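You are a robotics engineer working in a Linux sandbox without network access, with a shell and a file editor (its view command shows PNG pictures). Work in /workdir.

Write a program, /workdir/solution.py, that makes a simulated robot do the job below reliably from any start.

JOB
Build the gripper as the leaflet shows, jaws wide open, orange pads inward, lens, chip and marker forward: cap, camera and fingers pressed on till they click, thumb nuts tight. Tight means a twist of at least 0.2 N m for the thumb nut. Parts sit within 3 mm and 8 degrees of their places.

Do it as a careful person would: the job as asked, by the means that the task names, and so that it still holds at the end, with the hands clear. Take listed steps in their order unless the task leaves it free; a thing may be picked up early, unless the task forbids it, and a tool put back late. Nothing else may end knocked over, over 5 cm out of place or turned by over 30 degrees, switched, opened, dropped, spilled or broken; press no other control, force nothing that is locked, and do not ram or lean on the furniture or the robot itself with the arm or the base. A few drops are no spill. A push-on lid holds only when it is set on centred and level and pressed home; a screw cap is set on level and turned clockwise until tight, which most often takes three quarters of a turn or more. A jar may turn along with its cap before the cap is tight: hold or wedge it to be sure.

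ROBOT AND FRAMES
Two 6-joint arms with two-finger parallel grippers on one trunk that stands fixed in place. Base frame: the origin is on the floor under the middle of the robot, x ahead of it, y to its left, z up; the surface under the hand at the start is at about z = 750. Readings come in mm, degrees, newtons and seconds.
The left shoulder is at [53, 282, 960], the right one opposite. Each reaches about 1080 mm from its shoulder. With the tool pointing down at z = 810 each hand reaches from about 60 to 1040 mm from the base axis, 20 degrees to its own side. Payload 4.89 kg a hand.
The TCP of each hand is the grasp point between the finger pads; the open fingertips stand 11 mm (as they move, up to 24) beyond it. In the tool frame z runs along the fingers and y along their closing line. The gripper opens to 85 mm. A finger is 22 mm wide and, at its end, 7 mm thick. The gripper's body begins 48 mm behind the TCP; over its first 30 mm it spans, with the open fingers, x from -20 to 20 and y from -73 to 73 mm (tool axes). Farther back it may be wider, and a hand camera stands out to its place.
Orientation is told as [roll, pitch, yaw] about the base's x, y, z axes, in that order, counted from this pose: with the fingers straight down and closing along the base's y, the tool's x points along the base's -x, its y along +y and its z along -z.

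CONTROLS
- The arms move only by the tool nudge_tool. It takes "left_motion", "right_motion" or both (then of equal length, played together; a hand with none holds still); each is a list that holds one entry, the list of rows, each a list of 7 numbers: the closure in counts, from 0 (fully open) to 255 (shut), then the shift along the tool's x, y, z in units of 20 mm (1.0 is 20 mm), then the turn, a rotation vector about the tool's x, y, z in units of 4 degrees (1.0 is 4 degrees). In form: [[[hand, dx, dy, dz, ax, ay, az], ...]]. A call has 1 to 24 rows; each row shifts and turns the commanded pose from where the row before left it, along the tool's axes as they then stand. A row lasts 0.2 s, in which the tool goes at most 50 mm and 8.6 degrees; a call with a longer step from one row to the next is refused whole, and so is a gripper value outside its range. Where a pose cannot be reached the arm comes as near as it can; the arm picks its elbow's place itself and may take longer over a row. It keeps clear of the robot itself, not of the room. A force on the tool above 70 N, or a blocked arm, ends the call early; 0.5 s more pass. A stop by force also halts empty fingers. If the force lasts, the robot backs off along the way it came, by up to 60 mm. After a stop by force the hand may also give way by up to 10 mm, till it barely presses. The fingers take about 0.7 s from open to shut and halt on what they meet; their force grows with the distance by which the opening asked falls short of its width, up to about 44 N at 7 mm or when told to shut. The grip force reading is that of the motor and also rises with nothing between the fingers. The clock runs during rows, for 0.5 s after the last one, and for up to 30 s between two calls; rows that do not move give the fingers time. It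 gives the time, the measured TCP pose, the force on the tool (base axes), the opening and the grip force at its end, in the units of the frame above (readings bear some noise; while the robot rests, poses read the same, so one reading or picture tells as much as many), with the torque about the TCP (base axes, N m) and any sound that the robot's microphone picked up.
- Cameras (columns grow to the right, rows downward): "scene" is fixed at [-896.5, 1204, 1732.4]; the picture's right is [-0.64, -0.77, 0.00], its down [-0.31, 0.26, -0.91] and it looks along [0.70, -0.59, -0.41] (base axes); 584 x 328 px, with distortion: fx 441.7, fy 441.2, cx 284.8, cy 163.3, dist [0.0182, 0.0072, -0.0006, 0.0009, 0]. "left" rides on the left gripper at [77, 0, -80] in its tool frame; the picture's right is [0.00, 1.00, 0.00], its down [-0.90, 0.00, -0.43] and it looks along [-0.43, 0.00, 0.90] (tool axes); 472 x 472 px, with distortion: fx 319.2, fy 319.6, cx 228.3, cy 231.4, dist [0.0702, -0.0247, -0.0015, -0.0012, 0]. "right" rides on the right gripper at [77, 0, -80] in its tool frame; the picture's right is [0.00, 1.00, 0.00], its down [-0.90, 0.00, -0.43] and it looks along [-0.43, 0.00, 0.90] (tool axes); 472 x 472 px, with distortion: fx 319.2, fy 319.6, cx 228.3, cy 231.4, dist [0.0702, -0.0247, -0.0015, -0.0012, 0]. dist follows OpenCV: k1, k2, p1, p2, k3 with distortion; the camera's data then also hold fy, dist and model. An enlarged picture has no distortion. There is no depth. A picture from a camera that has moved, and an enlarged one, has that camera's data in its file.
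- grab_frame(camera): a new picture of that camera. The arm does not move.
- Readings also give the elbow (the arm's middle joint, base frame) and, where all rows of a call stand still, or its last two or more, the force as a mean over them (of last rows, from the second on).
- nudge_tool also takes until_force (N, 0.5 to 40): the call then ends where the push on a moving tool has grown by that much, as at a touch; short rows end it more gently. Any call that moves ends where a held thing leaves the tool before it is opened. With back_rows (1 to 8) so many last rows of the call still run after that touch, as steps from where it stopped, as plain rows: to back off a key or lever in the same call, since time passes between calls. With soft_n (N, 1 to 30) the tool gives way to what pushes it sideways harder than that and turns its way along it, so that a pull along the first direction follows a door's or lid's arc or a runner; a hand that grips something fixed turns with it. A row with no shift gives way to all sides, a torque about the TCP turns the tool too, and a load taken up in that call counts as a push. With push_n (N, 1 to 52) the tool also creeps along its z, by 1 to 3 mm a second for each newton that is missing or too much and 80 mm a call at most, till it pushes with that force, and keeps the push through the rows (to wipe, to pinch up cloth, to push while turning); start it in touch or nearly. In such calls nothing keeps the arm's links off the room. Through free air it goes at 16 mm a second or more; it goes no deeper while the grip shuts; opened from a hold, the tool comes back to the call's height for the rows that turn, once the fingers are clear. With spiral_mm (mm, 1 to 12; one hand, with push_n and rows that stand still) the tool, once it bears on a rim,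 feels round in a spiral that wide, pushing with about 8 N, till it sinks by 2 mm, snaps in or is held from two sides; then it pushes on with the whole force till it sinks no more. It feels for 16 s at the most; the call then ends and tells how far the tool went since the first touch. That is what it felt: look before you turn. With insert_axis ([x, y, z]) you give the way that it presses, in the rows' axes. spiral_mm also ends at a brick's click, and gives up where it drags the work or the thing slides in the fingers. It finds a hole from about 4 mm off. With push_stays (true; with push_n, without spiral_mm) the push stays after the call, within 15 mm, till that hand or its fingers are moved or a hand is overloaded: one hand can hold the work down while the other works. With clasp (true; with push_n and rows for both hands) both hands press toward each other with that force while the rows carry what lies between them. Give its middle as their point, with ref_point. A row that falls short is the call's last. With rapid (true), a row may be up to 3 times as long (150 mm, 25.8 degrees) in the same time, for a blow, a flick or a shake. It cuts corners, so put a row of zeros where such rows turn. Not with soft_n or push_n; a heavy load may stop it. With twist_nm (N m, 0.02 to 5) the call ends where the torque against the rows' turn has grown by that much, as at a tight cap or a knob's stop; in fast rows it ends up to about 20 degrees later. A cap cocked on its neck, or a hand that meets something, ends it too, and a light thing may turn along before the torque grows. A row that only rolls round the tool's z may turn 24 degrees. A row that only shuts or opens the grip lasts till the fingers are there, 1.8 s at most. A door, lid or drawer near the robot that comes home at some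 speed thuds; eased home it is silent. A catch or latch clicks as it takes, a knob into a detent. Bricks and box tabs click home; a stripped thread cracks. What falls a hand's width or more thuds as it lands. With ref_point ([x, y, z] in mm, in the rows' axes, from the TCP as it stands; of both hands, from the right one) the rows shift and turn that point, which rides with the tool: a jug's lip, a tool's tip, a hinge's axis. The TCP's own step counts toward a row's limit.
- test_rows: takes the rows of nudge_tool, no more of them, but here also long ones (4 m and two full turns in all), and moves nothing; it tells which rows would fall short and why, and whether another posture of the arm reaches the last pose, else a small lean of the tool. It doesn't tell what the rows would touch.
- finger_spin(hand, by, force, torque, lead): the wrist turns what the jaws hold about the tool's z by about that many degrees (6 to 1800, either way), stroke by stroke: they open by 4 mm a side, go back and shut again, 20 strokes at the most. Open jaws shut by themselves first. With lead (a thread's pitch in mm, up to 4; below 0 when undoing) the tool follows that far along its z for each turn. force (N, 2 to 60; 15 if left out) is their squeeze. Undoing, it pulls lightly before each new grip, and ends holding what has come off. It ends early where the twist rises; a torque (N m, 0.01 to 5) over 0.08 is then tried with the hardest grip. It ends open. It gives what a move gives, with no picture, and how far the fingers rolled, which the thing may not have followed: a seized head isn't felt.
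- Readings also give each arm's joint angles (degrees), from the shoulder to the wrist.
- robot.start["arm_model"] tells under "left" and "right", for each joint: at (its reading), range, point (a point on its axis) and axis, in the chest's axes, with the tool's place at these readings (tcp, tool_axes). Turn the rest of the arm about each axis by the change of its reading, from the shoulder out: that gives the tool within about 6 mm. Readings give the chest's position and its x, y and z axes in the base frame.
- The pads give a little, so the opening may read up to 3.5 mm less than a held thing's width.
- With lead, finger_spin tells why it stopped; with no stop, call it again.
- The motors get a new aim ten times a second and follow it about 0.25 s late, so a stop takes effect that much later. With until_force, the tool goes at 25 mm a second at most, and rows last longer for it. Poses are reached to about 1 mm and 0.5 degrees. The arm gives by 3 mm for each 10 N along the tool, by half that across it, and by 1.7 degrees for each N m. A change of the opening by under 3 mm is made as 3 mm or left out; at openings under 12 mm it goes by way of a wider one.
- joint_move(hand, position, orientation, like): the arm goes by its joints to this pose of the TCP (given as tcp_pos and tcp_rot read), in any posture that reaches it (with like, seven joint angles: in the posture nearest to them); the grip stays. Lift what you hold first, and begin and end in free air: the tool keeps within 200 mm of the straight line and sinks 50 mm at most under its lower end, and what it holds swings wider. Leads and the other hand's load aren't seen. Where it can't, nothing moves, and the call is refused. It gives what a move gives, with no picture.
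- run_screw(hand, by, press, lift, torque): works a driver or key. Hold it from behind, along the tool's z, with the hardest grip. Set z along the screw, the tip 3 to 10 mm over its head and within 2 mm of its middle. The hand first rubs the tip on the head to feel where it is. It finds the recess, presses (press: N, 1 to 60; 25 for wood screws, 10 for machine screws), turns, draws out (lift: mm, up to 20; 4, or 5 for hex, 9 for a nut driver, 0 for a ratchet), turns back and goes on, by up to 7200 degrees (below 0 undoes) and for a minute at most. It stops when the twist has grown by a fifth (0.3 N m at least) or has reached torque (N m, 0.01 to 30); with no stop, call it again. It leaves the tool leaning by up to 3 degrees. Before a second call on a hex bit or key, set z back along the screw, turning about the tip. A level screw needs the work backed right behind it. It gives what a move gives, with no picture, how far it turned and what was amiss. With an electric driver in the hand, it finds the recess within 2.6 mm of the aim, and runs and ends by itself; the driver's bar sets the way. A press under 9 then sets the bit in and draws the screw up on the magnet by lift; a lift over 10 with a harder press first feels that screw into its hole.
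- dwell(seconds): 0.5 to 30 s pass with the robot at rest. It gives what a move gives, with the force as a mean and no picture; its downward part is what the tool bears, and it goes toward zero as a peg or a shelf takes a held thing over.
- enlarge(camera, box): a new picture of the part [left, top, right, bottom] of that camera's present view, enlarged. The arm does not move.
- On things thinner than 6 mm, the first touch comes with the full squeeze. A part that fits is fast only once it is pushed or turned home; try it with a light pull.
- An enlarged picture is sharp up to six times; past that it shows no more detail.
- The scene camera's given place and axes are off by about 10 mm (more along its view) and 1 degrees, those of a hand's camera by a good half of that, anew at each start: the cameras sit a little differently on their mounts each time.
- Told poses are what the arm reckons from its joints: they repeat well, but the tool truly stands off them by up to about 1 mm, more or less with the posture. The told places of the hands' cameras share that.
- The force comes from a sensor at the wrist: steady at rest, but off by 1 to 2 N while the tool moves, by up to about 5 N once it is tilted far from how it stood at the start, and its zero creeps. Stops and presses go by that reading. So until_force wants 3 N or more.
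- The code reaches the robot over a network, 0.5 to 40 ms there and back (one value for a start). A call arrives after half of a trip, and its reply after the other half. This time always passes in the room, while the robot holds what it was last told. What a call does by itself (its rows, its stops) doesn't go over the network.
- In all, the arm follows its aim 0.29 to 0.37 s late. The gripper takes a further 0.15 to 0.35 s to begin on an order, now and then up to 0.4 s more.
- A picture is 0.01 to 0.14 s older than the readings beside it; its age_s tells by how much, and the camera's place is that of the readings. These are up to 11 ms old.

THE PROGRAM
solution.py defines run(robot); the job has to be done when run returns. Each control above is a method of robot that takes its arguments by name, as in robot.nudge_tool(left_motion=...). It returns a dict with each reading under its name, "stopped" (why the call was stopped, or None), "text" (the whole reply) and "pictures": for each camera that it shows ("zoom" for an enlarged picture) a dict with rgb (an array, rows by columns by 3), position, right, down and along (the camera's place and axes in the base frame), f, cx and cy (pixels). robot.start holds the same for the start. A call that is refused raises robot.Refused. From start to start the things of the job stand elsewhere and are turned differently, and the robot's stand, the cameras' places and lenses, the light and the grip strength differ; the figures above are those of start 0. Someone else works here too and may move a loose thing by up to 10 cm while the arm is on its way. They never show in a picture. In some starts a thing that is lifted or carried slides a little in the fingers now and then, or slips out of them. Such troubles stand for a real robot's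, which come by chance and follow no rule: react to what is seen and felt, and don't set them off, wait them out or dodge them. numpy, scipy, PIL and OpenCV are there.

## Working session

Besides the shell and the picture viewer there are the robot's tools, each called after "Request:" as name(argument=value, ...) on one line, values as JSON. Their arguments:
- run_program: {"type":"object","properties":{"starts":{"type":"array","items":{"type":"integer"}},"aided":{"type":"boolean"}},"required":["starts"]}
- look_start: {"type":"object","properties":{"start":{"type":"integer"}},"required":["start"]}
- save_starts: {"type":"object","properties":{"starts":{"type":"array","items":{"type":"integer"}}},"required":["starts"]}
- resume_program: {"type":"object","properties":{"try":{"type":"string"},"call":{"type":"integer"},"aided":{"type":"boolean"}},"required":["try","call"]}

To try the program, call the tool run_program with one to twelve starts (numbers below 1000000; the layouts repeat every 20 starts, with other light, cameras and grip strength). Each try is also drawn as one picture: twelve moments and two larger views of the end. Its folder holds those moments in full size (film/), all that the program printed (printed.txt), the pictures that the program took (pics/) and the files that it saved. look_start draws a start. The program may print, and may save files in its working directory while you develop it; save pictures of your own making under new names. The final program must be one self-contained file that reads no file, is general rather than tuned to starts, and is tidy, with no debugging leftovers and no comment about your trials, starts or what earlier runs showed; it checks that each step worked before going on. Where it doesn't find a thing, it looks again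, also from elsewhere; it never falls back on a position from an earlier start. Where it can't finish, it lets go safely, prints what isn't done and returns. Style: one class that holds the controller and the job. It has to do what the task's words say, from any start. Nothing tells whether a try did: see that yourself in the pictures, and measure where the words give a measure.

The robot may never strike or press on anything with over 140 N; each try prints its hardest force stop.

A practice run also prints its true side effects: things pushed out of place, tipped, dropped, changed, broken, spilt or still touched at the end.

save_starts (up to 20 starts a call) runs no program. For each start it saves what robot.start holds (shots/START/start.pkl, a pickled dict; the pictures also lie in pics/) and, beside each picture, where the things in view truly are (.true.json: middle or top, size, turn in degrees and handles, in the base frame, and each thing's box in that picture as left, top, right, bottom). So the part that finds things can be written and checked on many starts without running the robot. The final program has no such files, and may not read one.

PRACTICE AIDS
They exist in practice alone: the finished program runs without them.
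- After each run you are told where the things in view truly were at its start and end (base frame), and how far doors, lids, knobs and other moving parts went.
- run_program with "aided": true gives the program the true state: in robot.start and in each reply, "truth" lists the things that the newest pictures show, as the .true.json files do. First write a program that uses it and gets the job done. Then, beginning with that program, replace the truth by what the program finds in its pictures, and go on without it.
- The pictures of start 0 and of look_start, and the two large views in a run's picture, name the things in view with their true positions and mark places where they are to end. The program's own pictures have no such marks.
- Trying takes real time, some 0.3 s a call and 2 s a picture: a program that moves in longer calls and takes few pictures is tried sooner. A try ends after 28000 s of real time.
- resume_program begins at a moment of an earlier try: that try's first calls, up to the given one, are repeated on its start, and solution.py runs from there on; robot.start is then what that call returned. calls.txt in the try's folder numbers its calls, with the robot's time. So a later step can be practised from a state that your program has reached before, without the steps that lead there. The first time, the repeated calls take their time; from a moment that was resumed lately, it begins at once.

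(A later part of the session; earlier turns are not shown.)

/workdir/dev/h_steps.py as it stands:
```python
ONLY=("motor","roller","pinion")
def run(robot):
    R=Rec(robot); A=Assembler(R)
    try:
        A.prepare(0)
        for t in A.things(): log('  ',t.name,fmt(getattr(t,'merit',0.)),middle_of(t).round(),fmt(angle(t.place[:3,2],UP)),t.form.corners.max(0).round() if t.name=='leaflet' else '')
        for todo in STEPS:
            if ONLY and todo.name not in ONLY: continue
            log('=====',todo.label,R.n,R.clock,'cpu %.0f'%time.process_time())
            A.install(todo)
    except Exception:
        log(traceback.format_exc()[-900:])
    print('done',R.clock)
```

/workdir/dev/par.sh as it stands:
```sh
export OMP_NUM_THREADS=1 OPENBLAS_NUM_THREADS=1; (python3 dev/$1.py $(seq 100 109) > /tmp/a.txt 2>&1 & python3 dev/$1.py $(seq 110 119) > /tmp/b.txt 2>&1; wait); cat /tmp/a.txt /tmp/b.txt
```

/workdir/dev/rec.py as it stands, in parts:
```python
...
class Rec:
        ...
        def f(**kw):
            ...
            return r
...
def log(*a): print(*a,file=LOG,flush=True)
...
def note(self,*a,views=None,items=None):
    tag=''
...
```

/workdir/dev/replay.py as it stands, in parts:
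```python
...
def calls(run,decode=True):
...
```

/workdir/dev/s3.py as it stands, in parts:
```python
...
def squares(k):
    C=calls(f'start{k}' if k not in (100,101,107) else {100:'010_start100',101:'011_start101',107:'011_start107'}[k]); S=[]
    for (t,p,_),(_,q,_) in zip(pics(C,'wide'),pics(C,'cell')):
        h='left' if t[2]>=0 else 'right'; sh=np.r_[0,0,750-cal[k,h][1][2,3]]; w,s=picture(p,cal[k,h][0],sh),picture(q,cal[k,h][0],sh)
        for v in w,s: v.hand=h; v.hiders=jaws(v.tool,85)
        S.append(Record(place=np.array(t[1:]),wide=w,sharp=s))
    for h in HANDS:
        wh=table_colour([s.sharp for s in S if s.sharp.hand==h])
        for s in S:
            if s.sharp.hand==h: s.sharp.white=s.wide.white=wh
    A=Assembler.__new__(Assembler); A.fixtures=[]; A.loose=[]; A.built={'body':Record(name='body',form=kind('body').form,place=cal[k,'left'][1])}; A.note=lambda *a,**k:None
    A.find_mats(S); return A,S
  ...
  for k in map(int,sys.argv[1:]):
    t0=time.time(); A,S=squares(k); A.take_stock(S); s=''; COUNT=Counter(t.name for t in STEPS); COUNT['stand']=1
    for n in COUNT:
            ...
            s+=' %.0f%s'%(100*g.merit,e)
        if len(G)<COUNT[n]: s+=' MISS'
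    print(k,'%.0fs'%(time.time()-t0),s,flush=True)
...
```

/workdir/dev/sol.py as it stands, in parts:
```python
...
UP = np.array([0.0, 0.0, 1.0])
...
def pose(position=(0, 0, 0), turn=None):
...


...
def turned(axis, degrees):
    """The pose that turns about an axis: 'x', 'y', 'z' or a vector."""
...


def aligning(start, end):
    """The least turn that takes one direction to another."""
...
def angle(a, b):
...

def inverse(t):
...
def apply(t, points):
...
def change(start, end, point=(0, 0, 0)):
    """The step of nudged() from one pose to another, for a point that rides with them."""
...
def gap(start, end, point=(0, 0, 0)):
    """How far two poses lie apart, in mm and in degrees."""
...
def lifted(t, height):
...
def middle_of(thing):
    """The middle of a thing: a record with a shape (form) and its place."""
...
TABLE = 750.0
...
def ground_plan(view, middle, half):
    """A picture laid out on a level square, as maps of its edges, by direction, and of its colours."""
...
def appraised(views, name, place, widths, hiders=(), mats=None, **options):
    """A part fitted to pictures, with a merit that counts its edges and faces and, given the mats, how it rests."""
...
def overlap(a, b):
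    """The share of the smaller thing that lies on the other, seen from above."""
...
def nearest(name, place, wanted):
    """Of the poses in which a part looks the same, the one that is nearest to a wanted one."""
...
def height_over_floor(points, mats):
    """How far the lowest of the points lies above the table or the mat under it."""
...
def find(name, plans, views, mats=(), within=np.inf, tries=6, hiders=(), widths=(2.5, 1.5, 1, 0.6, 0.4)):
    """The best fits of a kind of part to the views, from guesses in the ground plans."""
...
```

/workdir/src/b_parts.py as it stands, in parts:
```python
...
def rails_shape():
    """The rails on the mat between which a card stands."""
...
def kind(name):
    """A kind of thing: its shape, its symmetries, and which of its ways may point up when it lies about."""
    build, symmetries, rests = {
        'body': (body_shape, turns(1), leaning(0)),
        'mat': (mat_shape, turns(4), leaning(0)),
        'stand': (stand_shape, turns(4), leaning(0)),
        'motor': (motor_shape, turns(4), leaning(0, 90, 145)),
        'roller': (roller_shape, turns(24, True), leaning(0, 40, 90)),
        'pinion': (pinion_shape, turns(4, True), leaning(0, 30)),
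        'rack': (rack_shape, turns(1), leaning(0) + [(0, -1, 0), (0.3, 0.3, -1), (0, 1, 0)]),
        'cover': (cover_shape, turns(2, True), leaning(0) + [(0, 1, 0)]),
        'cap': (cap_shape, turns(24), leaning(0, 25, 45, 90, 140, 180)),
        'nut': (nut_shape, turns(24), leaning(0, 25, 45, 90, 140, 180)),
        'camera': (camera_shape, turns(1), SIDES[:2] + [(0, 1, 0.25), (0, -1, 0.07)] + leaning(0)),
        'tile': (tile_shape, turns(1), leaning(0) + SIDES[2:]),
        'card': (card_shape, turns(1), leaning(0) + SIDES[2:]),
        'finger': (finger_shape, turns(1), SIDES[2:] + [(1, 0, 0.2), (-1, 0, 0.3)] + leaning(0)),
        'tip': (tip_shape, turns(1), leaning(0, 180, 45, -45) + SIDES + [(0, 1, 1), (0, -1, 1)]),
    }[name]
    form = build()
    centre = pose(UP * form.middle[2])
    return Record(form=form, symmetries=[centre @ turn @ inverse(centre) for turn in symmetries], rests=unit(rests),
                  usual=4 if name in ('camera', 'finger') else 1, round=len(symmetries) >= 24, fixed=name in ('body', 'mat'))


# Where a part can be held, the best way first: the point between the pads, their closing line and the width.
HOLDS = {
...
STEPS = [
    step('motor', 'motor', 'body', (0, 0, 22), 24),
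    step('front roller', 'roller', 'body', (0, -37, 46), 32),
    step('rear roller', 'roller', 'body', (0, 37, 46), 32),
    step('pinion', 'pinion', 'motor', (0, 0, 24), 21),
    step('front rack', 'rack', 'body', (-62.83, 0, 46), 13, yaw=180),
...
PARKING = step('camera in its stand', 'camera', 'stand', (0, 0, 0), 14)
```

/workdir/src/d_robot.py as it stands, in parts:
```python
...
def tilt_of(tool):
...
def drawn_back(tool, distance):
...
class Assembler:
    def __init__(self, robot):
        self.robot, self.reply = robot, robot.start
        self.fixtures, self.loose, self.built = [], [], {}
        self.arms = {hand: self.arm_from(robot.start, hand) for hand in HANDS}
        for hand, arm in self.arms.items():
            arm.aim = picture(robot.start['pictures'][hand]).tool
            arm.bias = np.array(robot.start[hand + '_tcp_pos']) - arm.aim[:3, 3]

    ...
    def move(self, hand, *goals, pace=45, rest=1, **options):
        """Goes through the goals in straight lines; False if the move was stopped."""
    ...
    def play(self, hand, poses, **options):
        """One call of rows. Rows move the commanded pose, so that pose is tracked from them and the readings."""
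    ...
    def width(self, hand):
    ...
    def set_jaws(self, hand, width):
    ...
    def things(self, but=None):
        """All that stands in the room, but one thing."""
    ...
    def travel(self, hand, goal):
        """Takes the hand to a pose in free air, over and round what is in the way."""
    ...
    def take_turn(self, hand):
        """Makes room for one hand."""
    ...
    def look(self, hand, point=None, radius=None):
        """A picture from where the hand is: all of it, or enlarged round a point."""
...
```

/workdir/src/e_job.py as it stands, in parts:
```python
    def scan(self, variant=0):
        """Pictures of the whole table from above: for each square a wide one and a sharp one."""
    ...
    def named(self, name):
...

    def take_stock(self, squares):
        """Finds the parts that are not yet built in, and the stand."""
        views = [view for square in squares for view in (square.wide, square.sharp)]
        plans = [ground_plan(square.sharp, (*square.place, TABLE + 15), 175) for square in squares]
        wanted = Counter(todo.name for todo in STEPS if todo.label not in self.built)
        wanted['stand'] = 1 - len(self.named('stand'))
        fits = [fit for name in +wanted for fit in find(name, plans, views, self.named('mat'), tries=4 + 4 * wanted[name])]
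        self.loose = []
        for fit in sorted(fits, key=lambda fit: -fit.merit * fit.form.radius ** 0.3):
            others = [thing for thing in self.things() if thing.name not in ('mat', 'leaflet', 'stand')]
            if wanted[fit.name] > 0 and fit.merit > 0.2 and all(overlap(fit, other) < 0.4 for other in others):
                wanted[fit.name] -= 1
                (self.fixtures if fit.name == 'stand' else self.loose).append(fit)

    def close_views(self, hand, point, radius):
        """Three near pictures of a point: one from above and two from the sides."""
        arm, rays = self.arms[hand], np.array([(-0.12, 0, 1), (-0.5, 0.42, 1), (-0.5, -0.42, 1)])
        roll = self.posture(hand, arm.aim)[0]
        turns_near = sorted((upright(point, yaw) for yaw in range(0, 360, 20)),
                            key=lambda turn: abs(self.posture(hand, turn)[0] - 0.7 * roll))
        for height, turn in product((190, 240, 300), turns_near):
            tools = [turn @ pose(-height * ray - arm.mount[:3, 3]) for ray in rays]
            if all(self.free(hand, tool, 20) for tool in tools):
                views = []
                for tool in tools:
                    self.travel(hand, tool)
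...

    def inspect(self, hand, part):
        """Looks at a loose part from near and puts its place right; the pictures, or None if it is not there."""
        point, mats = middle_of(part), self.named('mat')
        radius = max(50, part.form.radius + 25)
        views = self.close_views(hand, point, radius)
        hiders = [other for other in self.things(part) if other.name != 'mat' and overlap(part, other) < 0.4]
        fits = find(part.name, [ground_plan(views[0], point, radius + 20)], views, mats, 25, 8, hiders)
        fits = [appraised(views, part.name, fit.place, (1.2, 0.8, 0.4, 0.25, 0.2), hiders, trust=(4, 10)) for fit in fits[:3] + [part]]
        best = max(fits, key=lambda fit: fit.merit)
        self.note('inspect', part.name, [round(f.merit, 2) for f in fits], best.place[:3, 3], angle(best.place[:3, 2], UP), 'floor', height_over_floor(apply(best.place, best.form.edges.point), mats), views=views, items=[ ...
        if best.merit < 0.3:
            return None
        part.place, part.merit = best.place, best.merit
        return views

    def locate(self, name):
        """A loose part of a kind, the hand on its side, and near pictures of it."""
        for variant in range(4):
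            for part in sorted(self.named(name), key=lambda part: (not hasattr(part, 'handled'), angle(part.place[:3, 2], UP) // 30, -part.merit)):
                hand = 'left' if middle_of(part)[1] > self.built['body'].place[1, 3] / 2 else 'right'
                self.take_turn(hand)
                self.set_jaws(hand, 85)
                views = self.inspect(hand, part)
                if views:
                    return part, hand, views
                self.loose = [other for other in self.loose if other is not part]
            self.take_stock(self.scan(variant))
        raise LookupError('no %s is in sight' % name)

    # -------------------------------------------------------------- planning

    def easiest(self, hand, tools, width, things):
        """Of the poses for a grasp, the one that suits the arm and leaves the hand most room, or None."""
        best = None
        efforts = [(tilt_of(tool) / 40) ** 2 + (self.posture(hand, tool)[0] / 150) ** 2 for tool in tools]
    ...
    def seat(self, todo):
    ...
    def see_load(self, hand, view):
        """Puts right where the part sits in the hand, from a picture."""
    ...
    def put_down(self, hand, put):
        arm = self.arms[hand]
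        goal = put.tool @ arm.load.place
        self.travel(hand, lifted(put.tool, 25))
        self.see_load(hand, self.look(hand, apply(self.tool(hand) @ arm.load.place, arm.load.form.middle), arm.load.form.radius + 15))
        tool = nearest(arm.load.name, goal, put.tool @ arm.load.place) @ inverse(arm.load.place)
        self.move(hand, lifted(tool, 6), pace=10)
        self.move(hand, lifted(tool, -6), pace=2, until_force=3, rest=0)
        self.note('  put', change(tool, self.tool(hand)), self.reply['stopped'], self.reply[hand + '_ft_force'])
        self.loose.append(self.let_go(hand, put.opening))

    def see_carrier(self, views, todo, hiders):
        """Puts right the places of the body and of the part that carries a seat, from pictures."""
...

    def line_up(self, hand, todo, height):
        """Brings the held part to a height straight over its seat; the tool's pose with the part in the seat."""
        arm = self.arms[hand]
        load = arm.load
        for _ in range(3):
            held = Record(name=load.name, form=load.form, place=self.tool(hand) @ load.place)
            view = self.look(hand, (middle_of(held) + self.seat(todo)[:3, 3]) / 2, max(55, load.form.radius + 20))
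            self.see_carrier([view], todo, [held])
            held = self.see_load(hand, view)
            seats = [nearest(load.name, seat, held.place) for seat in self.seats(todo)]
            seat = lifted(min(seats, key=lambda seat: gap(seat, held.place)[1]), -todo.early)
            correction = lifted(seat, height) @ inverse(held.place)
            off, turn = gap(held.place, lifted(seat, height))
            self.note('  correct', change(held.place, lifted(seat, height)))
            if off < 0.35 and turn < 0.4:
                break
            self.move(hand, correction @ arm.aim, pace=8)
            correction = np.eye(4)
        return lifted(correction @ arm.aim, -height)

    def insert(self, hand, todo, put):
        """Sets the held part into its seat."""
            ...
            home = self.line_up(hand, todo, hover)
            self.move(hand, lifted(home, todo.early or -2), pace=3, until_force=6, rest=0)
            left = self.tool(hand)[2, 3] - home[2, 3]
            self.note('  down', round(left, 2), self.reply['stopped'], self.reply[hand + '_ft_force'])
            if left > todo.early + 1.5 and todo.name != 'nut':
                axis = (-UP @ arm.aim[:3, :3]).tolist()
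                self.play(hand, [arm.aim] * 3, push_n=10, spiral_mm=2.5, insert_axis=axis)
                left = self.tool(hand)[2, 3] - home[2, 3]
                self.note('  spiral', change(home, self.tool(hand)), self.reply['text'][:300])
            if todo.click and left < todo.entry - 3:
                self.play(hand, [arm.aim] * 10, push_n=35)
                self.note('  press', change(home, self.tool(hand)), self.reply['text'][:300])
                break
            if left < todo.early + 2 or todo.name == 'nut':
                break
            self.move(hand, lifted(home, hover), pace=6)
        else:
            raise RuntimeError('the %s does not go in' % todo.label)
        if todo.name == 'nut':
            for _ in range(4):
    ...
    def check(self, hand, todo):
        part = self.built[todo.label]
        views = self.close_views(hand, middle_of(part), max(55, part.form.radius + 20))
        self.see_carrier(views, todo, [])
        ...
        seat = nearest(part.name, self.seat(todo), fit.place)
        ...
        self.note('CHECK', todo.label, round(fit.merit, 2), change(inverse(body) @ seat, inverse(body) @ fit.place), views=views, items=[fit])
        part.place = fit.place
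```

View /workdir/pics/a.png

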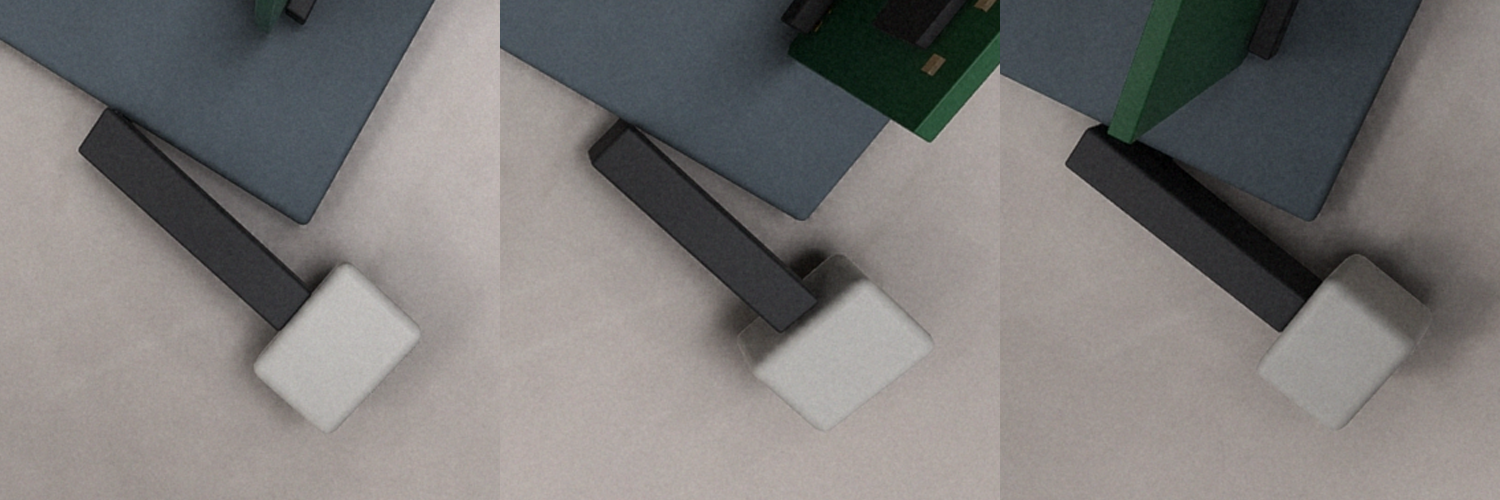

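```bash
cd /workdir && cat > dev/ed.py <<'EOF'
class Ed:
    def __init__(s,p): s.p='/workdir/'+p; s.s=open(s.p).read()
    def rep(s,a,b):
        assert s.s.count(a)==1,(s.s.count(a),a)
        s.s=s.s.replace(a,b); s.save()
    def fn(s,name,text):
        """replace a whole function or method"""
        import re
        m=re.search(r'^( *)def %s\('%name,s.s,re.M); ind=m.group(1); a=m.start()
        e=re.compile(r'\n+(?= {0,%d}\S)'%len(ind)).search(s.s,m.end())
        b=e.start() if e else len(s.s)
        s.s=s.s[:a]+text.strip('\n')+(s.s[b:] if e else '\n'); s.save()
    def save(s): open(s.p,'w').write(s.s)
EOF
python3 - <<'EOF'
import sys; sys.path.insert(0,'dev')
from ed import Ed
B=Ed('src/b_parts.py'); B.rep("[(0, 1, 0.25), (0, -1, 0.07)]","[(0, 1, 0.15), (0, -1, 0.06)]")
E=Ed('src/e_job.py')
E.fn('take_stock','''
    def take_stock(self, squares):
        """Finds the parts that are not yet built in, and the stand. Weak finds are kept as leads."""
        views = [view for square in squares for view in (square.wide, square.sharp)]
        plans = [ground_plan(square.sharp, (*square.place, TABLE + 15), 175) for square in squares]
        mats = self.named('mat')
        wanted = Counter(todo.name for todo in STEPS if todo.label not in self.built)
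        wanted['stand'] = 1 - len(self.named('stand'))
        fits = [fit for name in +wanted for fit in find(name, plans, views, mats, tries=8 + 5 * wanted[name])]
        self.loose, self.leads = [], []
        for fit in sorted(fits, key=lambda fit: -fit.merit * fit.form.radius ** 0.3):
            others = [thing for thing in self.things() if thing.name not in ('mat', 'stand', 'rails')]
            same = [other for other in self.leads + self.false_leads + self.named('stand') if other.name == fit.name]
            if fit.merit < 0.06 or any(overlap(fit, other) > 0.4 for other in others + same):
                continue
            if wanted[fit.name] > 0 and fit.merit > 0.2:
                wanted[fit.name] -= 1
                (self.fixtures if fit.name == 'stand' else self.loose).append(fit)
            else:
                self.leads.append(fit)
        for card in self.named('tile') + self.named('card'):
            rails = Record(name='rails', form=rails_shape(), place=card.place)
            if angle(card.place[:3, 2], UP) < 10 and all(overlap(rails, other) < 0.1 for other in self.named('rails')):
                self.fixtures.append(rails)
''')
E.fn('inspect','''
    def inspect(self, hand, part):
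        """Looks at a loose part from near and puts its place right; False if it is not there."""
        point, mats = middle_of(part), self.named('mat')
        radius = max(50, part.form.radius + 25)
        views = self.close_views(hand, point, radius)
        hiders = [other for other in self.things(part) if other.name != 'mat' and (other.name == 'rails' or overlap(part, other) < 0.4)]
        floor = mats if overlap(part, self.built['body']) < 0.5 else None
        fits = find(part.name, [ground_plan(views[0], point, radius + 20)], views, mats, 25, 10, hiders)
        fits = [appraised(views, part.name, fit.place, (1.2, 0.8, 0.4, 0.25, 0.2), hiders, floor, trust=(4, 10)) for fit in fits[:3] + [part]]
        best = max(fits, key=lambda fit: fit.merit)
        others = [appraised(views, part.name, best.place @ slip, (2, 1.2, 0.8, 0.4, 0.25, 0.2), hiders, floor, trust=(4, 10)) for slip in LOOK_ALIKES.get(part.name, [])]
        best = max([best] + others, key=lambda fit: fit.merit)
        self.note('inspect', part.name, [round(f.merit, 2) for f in fits], [round(f.merit, 2) for f in others], best.place[:3, 3], angle(best.place[:3, 2], UP), 'floor', height_over_floor(apply(best.place, best.form.edges.point), mats), views=views, items=[best])
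        if best.merit > 0.32:
            part.place, part.merit = best.place, best.merit
        return best.merit > 0.32
''')
E.fn('locate','''
    def locate(self, name):
        """A loose part of a kind, seen from near, and the hand on its side."""
        for variant in range(4):
            parts = sorted(self.named(name), key=lambda part: (not hasattr(part, 'handled'), angle(part.place[:3, 2], UP) // 30, -part.merit))
            for part in parts + [lead for lead in self.leads if lead.name == name][:3]:
                hand = 'left' if middle_of(part)[1] > self.built['body'].place[1, 3] / 2 else 'right'
                self.take_turn(hand)
                self.set_jaws(hand, 85)
                there = self.inspect(hand, part)
                self.loose, self.leads = ([other for other in group if other is not part] for group in (self.loose, self.leads))
                if there:
                    self.loose.append(part)
                    return part, hand
                if part.merit < 0.35:
                    self.false_leads.append(part)
            self.take_stock(self.scan(variant))
        raise LookupError('no %s is in sight' % name)
''')
E.fn('pick','''
    def pick(self, hand, part, plan):
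        """Grips a part as planned, after a last look at it, and lifts it."""
        arm, grasp, was = self.arms[hand], plan.grasp, part.place
        self.travel(hand, drawn_back(plan.pick.tool, 45))
        view = self.look(hand, middle_of(part), max(35, part.form.radius + 10))
        hiders = [other for other in self.things(part) if other.name != 'mat']
        fit = appraised([view], part.name, was, (1.2, 0.6, 0.3, 0.2), hiders, trust=(1.5, 1.5, 0.1, 0.5, 0.5, 1.5))
        self.note('pregrasp', round(fit.merit, 2), change(was, fit.place, part.form.middle), views=[view], items=[fit])
        if fit.merit < 0.2:
            raise RuntimeError('the %s has been moved' % part.name)
        tool = pose(middle_of(fit) - middle_of(part)) @ plan.pick.tool
        self.set_jaws(hand, plan.pick.opening)
        self.move(hand, drawn_back(tool, 25), rest=0)
        if not self.move(hand, tool, pace=5, until_force=6):
            off = gap(self.tool(hand), tool)[0]
            self.note('  descent stopped', off)
            if off > 2.5:
                self.move(hand, drawn_back(tool, 45))
                raise RuntimeError('the fingers met something on their way to the %s' % part.name)
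        self.set_jaws(hand, grasp.width - 8)
        self.note('  grip', self.width(hand), grasp.width, self.reply[hand + '_finger_force'], self.reply[hand + '_ft_force'])
        if not -4 < self.width(hand) - grasp.width < 2.5:
            self.set_jaws(hand, plan.pick.opening)
            self.move(hand, drawn_back(tool, 45))
            raise RuntimeError('the fingers missed the %s' % part.name)
        self.loose = [other for other in self.loose if other is not part]
        arm.load = Record(name=part.name, form=part.form, place=inverse(grasp.tool), width=self.width(hand),
                          origin=Record(tool=tool, opening=plan.pick.opening))
        self.move(hand, lifted(arm.aim, 35), pace=15)
''')
E.fn('line_up','''
    def line_up(self, hand, todo, height):
        """Brings the held part to a height straight over its seat; the tool's pose with the part in the seat."""
        load = self.arms[hand].load
        for _ in range(3):
            held = Record(name=load.name, form=load.form, place=self.tool(hand) @ load.place)
            view = self.look(hand, (middle_of(held) + self.seat(todo)[:3, 3]) / 2, max(55, load.form.radius + 20))
            self.see_carrier([view], todo, [held])
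            held = self.see_load(hand, view)
            seats = [nearest(load.name, seat, held.place) for seat in self.seats(todo)]
            home = lifted(min(seats, key=lambda seat: gap(seat, held.place)[1]), -todo.early) @ inverse(load.place)
            self.note('  correct', change(view.tool, lifted(home, height)))
            self.move(hand, lifted(home, height), pace=8)
            if max(gap(view.tool, lifted(home, height))) < 2.5:
                break
        return home
''')
E.fn('install','''
    def holds(self, hand):
        load = self.arms[hand].load
        return load is not None and self.width(hand) > load.width - min(4, load.width / 2)

    def recover(self):
        """Frees the hands after a trouble: what one still holds goes back to where it was taken."""
        for hand, arm in self.arms.items():
            if arm.load:
                self.play(hand, [arm.aim] * 5)
                self.move(hand, lifted(arm.aim, 30), pace=10)
                if self.holds(hand):
                    self.put_down(hand, arm.load.origin)
                else:
                    self.note('DROPPED', arm.load.name, arm.aim[:3, 3])
                    arm.load = None
                    self.set_jaws(hand, 85)
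                    self.take_stock(self.scan())

    def install(self, todo):
        for attempt in range(6):
            try:
                part, hand = self.locate(todo.name)
                plan = self.plan(hand, part, todo)
                self.note('plan', hand, plan.todo and plan.todo.label, 'cost', plan.grasp.cost, plan.pick.cost, plan.put.cost, 'tilt', tilt_of(plan.pick.tool), tilt_of(plan.put.tool), 'w', plan.grasp.width, plan.pick.opening)
                self.pick(hand, part, plan)
                if not plan.todo:
                    self.put_down(hand, plan.put)
                    continue
                part = self.insert(hand, plan.todo, plan.put)
                if plan.todo is PARKING:
                    self.loose.append(part)
                    continue
                part.place = nearest(part.name, self.seat(todo), part.place)
                self.built[todo.label] = part
                self.check(hand, todo)
                return
            except RuntimeError as trouble:
                self.note('TROUBLE', trouble)
                self.recover()
        raise LookupError('the %s could not be put in' % todo.label)
''')
E.rep("        part.place = fit.place","        part.place = seat if part.name not in ('motor', 'rack', 'finger') else pose((*fit.place[:2, 3], seat[2, 3])) @ aligning(fit.place[:3, 2], seat[:3, 2]) @ pose(turn=fit.place[:3, :3])")
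E.rep("self.travel(hand, lifted(put.tool, 25))","self.travel(hand, lifted(put.tool, 30))")
E.rep("self.move(hand, lifted(tool, 6), pace=10)","self.move(hand, lifted(tool, 18), pace=10, rest=0)")
E.rep("self.move(hand, lifted(tool, -6), pace=2, until_force=3, rest=0)","self.move(hand, lifted(tool, 4), pace=5, until_force=5, rest=0) and self.move(hand, lifted(tool, -6), pace=2, until_force=3, rest=0)")
E.rep("self.note('  press', change(home, self.tool(hand)), self.reply['text'][:300])","self.note('  press', change(home, self.tool(hand)), self.reply['stopped'], self.reply[hand + '_ft_force'], {k: v for k, v in self.reply.items() if k not in self.robot.start and k != 'text'})")
E.rep("self.note('  spiral', change(home, self.tool(hand)), self.reply['text'][:300])","self.note('  spiral', change(home, self.tool(hand)), self.reply['stopped'], {k: v for k, v in self.reply.items() if k not in self.robot.start and k not in ('text', 'stopped')})")
D=Ed('src/d_robot.py')
D.rep("self.fixtures, self.loose, self.built = [], [], {}","self.fixtures, self.loose, self.leads, self.false_leads, self.built = [], [], [], [], {}")
B.rep("# Where a part can be held","""def flipped(axis, degrees, height):
    return pose(UP * height) @ turned(axis, degrees) @ pose(-UP * height)


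# Other poses of a part that a picture may be taken for.
LOOK_ALIKES = {
    'rack': [pose((7.854, 0, 0)), pose((-7.854, 0, 0))], 'cap': [flipped('x', 180, 7)], 'nut': [flipped('x', 180, 7.5), flipped('x', 180, 10)],
    'tile': [turned('z', 180)], 'card': [turned('z', 180)], 'camera': [turned('z', 90 * k) for k in (1, 2, 3)], 'tip': [flipped('x', 180, 16)]}

# Where a part can be held""")
EOF
sed -i "s/^ONLY=.*/ONLY=()/" dev/h_steps.py; python3 - <<'EOF'
s=open('/workdir/dev/h_steps.py').read()
s=s.replace("            A.install(todo)\n","            try: A.install(todo)\n            except (LookupError,RuntimeError): log(traceback.format_exc()[-500:]); break\n")
open('/workdir/dev/h_steps.py','w').write(s)
s=open('/workdir/dev/s3.py').read()
s=s.replace("C=calls(f'start{k}' if k not in (100,101,107) else {100:'010_start100',101:'011_start101',107:'011_start107'}[k]); S=[]","C=calls(sorted(glob.glob(f'runs/01[012]_start{k}'))[-1]); S=[]").replace("A.loose=[];","A.loose=[]; A.leads=[]; A.false_leads=[];")
s=s.replace("if len(G)<COUNT[n]: s+=' MISS'","if len(G)<COUNT[n]: s+=' MISS'+str([(round(l.merit,2),*middle_of(l)[:2].astype(int).tolist()) for l in A.leads if l.name==n][:3])")
open('/workdir/dev/s3.py','w').write(s)
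EOF
python3 dev/build.py rec h_steps; time bash dev/par.sh s3
```

```text
100 19s  moto 47 roll 68 55 pini 48 rack 63 56 cove 80 69 cap 71 nut 63 MISS[(np.float64(0.19), 523, 75)] tile MISS[(np.float64(0.15), 682, -459), (np.float64(0.14), 518, 192), (np.float64(0.09), 873, -13)] card MISS[] came 65 fing 56 55 tip 49 33 stan 57
101 16s  moto 41 roll 67 56 pini 45 rack 55 50 cove 66 66 cap 64 nut 55 52 tile 54 card 41 came 50 fing 63 54 tip 65 60 stan 63
Traceback (most recent call last):
  File "/workdir/dev/s3.py", line 30, in <module>
    pickle.dump([(g.name,g.place,g.merit) for g in A.fixtures+A.loose],open(f'/tmp/got{k}.pkl','wb'))
                                 ^^^^^^^
AttributeError: 'types.SimpleNamespace' object has no attribute 'merit'
110 17s  moto 49 roll 70 53 pini 58 rack 60 47 cove 55 49 cap 86 nut 58 57 tile MISS[(np.float64(0.18), 728, -259), (np.float64(0.09), 672, 262)] card 30 came 49 fing 60 55 tip 51 48 stan 45
Traceback (most recent call last):
  File "/workdir/dev/s3.py", line 30, in <module>
    pickle.dump([(g.name,g.place,g.merit) for g in A.fixtures+A.loose],open(f'/tmp/got{k}.pkl','wb'))
                                 ^^^^^^^
AttributeError: 'types.SimpleNamespace' object has no attribute 'merit'
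real	0m35.442s
user	0m51.778s
sys	0m0.590s
```

```bash
cd /workdir && sed -i "s/(g.name,g.place,g.merit) for g in A.fixtures+A.loose/(g.name,g.place,getattr(g,'merit',0)) for g in A.fixtures+A.loose/; s/round(l.merit,2),\*middle/int(100*l.merit),*middle/" dev/s3.py; (bash dev/par.sh s3 > /tmp/s3.txt 2>&1 &) ; sleep 1
```

```text
(no output)
```

Request:
run_program(starts=[101,109])

```text
start 101: the program ran to its end; ended at 1474 s after 702 calls; force stops 1, the hardest at 78 N; side effects: none; picture: runs/015_start101/film.png
truly, at the start (base frame, mm): gripper body middle [584.0, 59.0, 789.0], turned -141.0 degrees; gear motor middle [476.0, 474.0, 772.0], turned -75.0 degrees; pinion gear middle [540.0, 386.0, 764.0], turned -97.0 degrees; gear rack middle [593.0, 382.0, 774.0], turned -89.0 degrees; guide roller middle [659.0, 470.0, 756.0], turned -83.0 degrees; cover strip middle [518.0, -192.0, 763.0], turned -90.0 degrees; rubber fingertip middle [488.0, -331.0, 774.0], turned -14.0 degrees; gear rack middle [596.0, 260.0, 774.0], turned -89.0 degrees; guide roller middle [535.0, 296.0, 764.0], turned 106.0 degrees; cover strip middle [576.0, -192.0, 763.0], turned -90.0 degrees; rubber fingertip middle [591.0, -339.0, 774.0], turned -35.0 degrees; marker tile middle [630.0, -310.0, 785.0], turned -90.0 degrees; driver card middle [688.0, -310.0, 785.0], turned -90.0 degrees; shaft cap middle [469.0, 420.0, 765.0], turned -23.0 degrees; thumb nut middle [684.0, 395.0, 765.0], turned 127.0 degrees; gripper finger middle [463.0, -120.0, 765.0], turned -27.0 degrees
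truly, at the end (base frame, mm): gripper body middle [586.0, 73.0, 789.0], turned -125.0 degrees; gear motor middle [584.0, 74.0, 794.0], turned -125.0 degrees; pinion gear middle [584.0, 74.0, 802.0], turned -126.0 degrees; gear rack middle [575.0, 44.0, 812.0], turned -126.0 degrees; cover strip middle [614.0, 54.0, 814.0], turned -126.0 degrees; rubber fingertip middle [487.0, -330.0, 774.0], turned -15.0 degrees; gear rack middle [593.0, 106.0, 814.0], turned 55.0 degrees; cover strip middle [554.0, 95.0, 814.0], turned -125.0 degrees; rubber fingertip middle [590.0, -340.0, 774.0], turned -35.0 degrees; marker tile middle [565.0, 143.0, 797.0], turned 55.0 degrees; driver card middle [512.0, 70.0, 797.0], turned -125.0 degrees; shaft cap middle [584.0, 74.0, 815.0], turned -66.0 degrees; thumb nut middle [614.0, 53.0, 826.0], turned 93.0 degrees; gripper finger middle [592.0, 250.0, 794.0], turned 90.0 degrees; thumb nut middle [554.0, 96.0, 826.0], turned -168.0 degrees; gripper finger middle [476.0, 342.0, 769.0], turned -133.0 degrees
done 1473.7

start 109: the program ran to its end; ended at 1352 s after 615 calls; force stops 2, the hardest at 79 N; side effects: gr rack0 is still touched; gr finger0 is still touched; picture: runs/015_start109/film.png
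truly, at the start (base frame, mm): gripper body middle [667.0, -30.0, 789.0], turned -139.0 degrees; gear motor middle [799.0, 268.0, 780.0], turned 59.0 degrees; pinion gear middle [589.0, 248.0, 764.0], turned -111.0 degrees; gear rack middle [702.0, 293.0, 774.0], turned 100.0 degrees; guide roller middle [597.0, 353.0, 764.0], turned -97.0 degrees; cover strip middle [812.0, -274.0, 763.0], turned 67.0 degrees; rubber fingertip middle [584.0, -215.0, 774.0], turned -158.0 degrees; gear rack middle [675.0, 186.0, 774.0], turned -89.0 degrees; guide roller middle [634.0, 236.0, 764.0], turned 176.0 degrees; cover strip middle [674.0, -297.0, 763.0], turned -75.0 degrees; rubber fingertip middle [742.0, -327.0, 774.0], turned 116.0 degrees; marker tile middle [730.0, -391.0, 785.0], turned -90.0 degrees; driver card middle [789.0, -390.0, 785.0], turned -90.0 degrees; shaft cap middle [586.0, 175.0, 765.0], turned 130.0 degrees; thumb nut middle [782.0, 214.0, 765.0], turned -95.0 degrees; gripper finger middle [576.0, -264.0, 769.0], turned -74.0 degrees
truly, at the end (base frame, mm): gripper body middle [667.0, -30.0, 789.0], turned -139.0 degrees; gear motor middle [666.0, -29.0, 794.0], turned 41.0 degrees; pinion gear middle [666.0, -29.0, 802.0], turned -135.0 degrees; gear rack middle [681.0, -1.0, 812.0], turned 41.0 degrees; cover strip middle [689.0, -56.0, 814.0], turned 41.0 degrees; rubber fingertip middle [586.0, -215.0, 774.0], turned -158.0 degrees; gear rack middle [649.0, -55.0, 812.0], turned -139.0 degrees; cover strip middle [641.0, 0.0, 814.0], turned 41.0 degrees; marker tile middle [664.0, 43.0, 797.0], turned -140.0 degrees; shaft cap middle [666.0, -29.0, 815.0], turned 101.0 degrees; thumb nut middle [690.0, -56.0, 826.0], turned -146.0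 degrees; gripper finger middle [717.0, -4.0, 855.0], turned 40.0 degrees; thumb nut middle [641.0, 0.0, 826.0], turned 148.0 degrees; gripper finger middle [628.0, -417.0, 769.0], turned 126.0 degrees; wrist camera middle [705.0, -73.0, 824.0], turned -139.0 degrees; leaflet middle [965.0, -48.0, 883.0], turned -89.0 degrees
truly, parts that move: table scale tare button slides from 0 (shut) to 2 (open) mm: -0 at the start, -0 to -0 on the way, -0 at the end
done 1351.8
```

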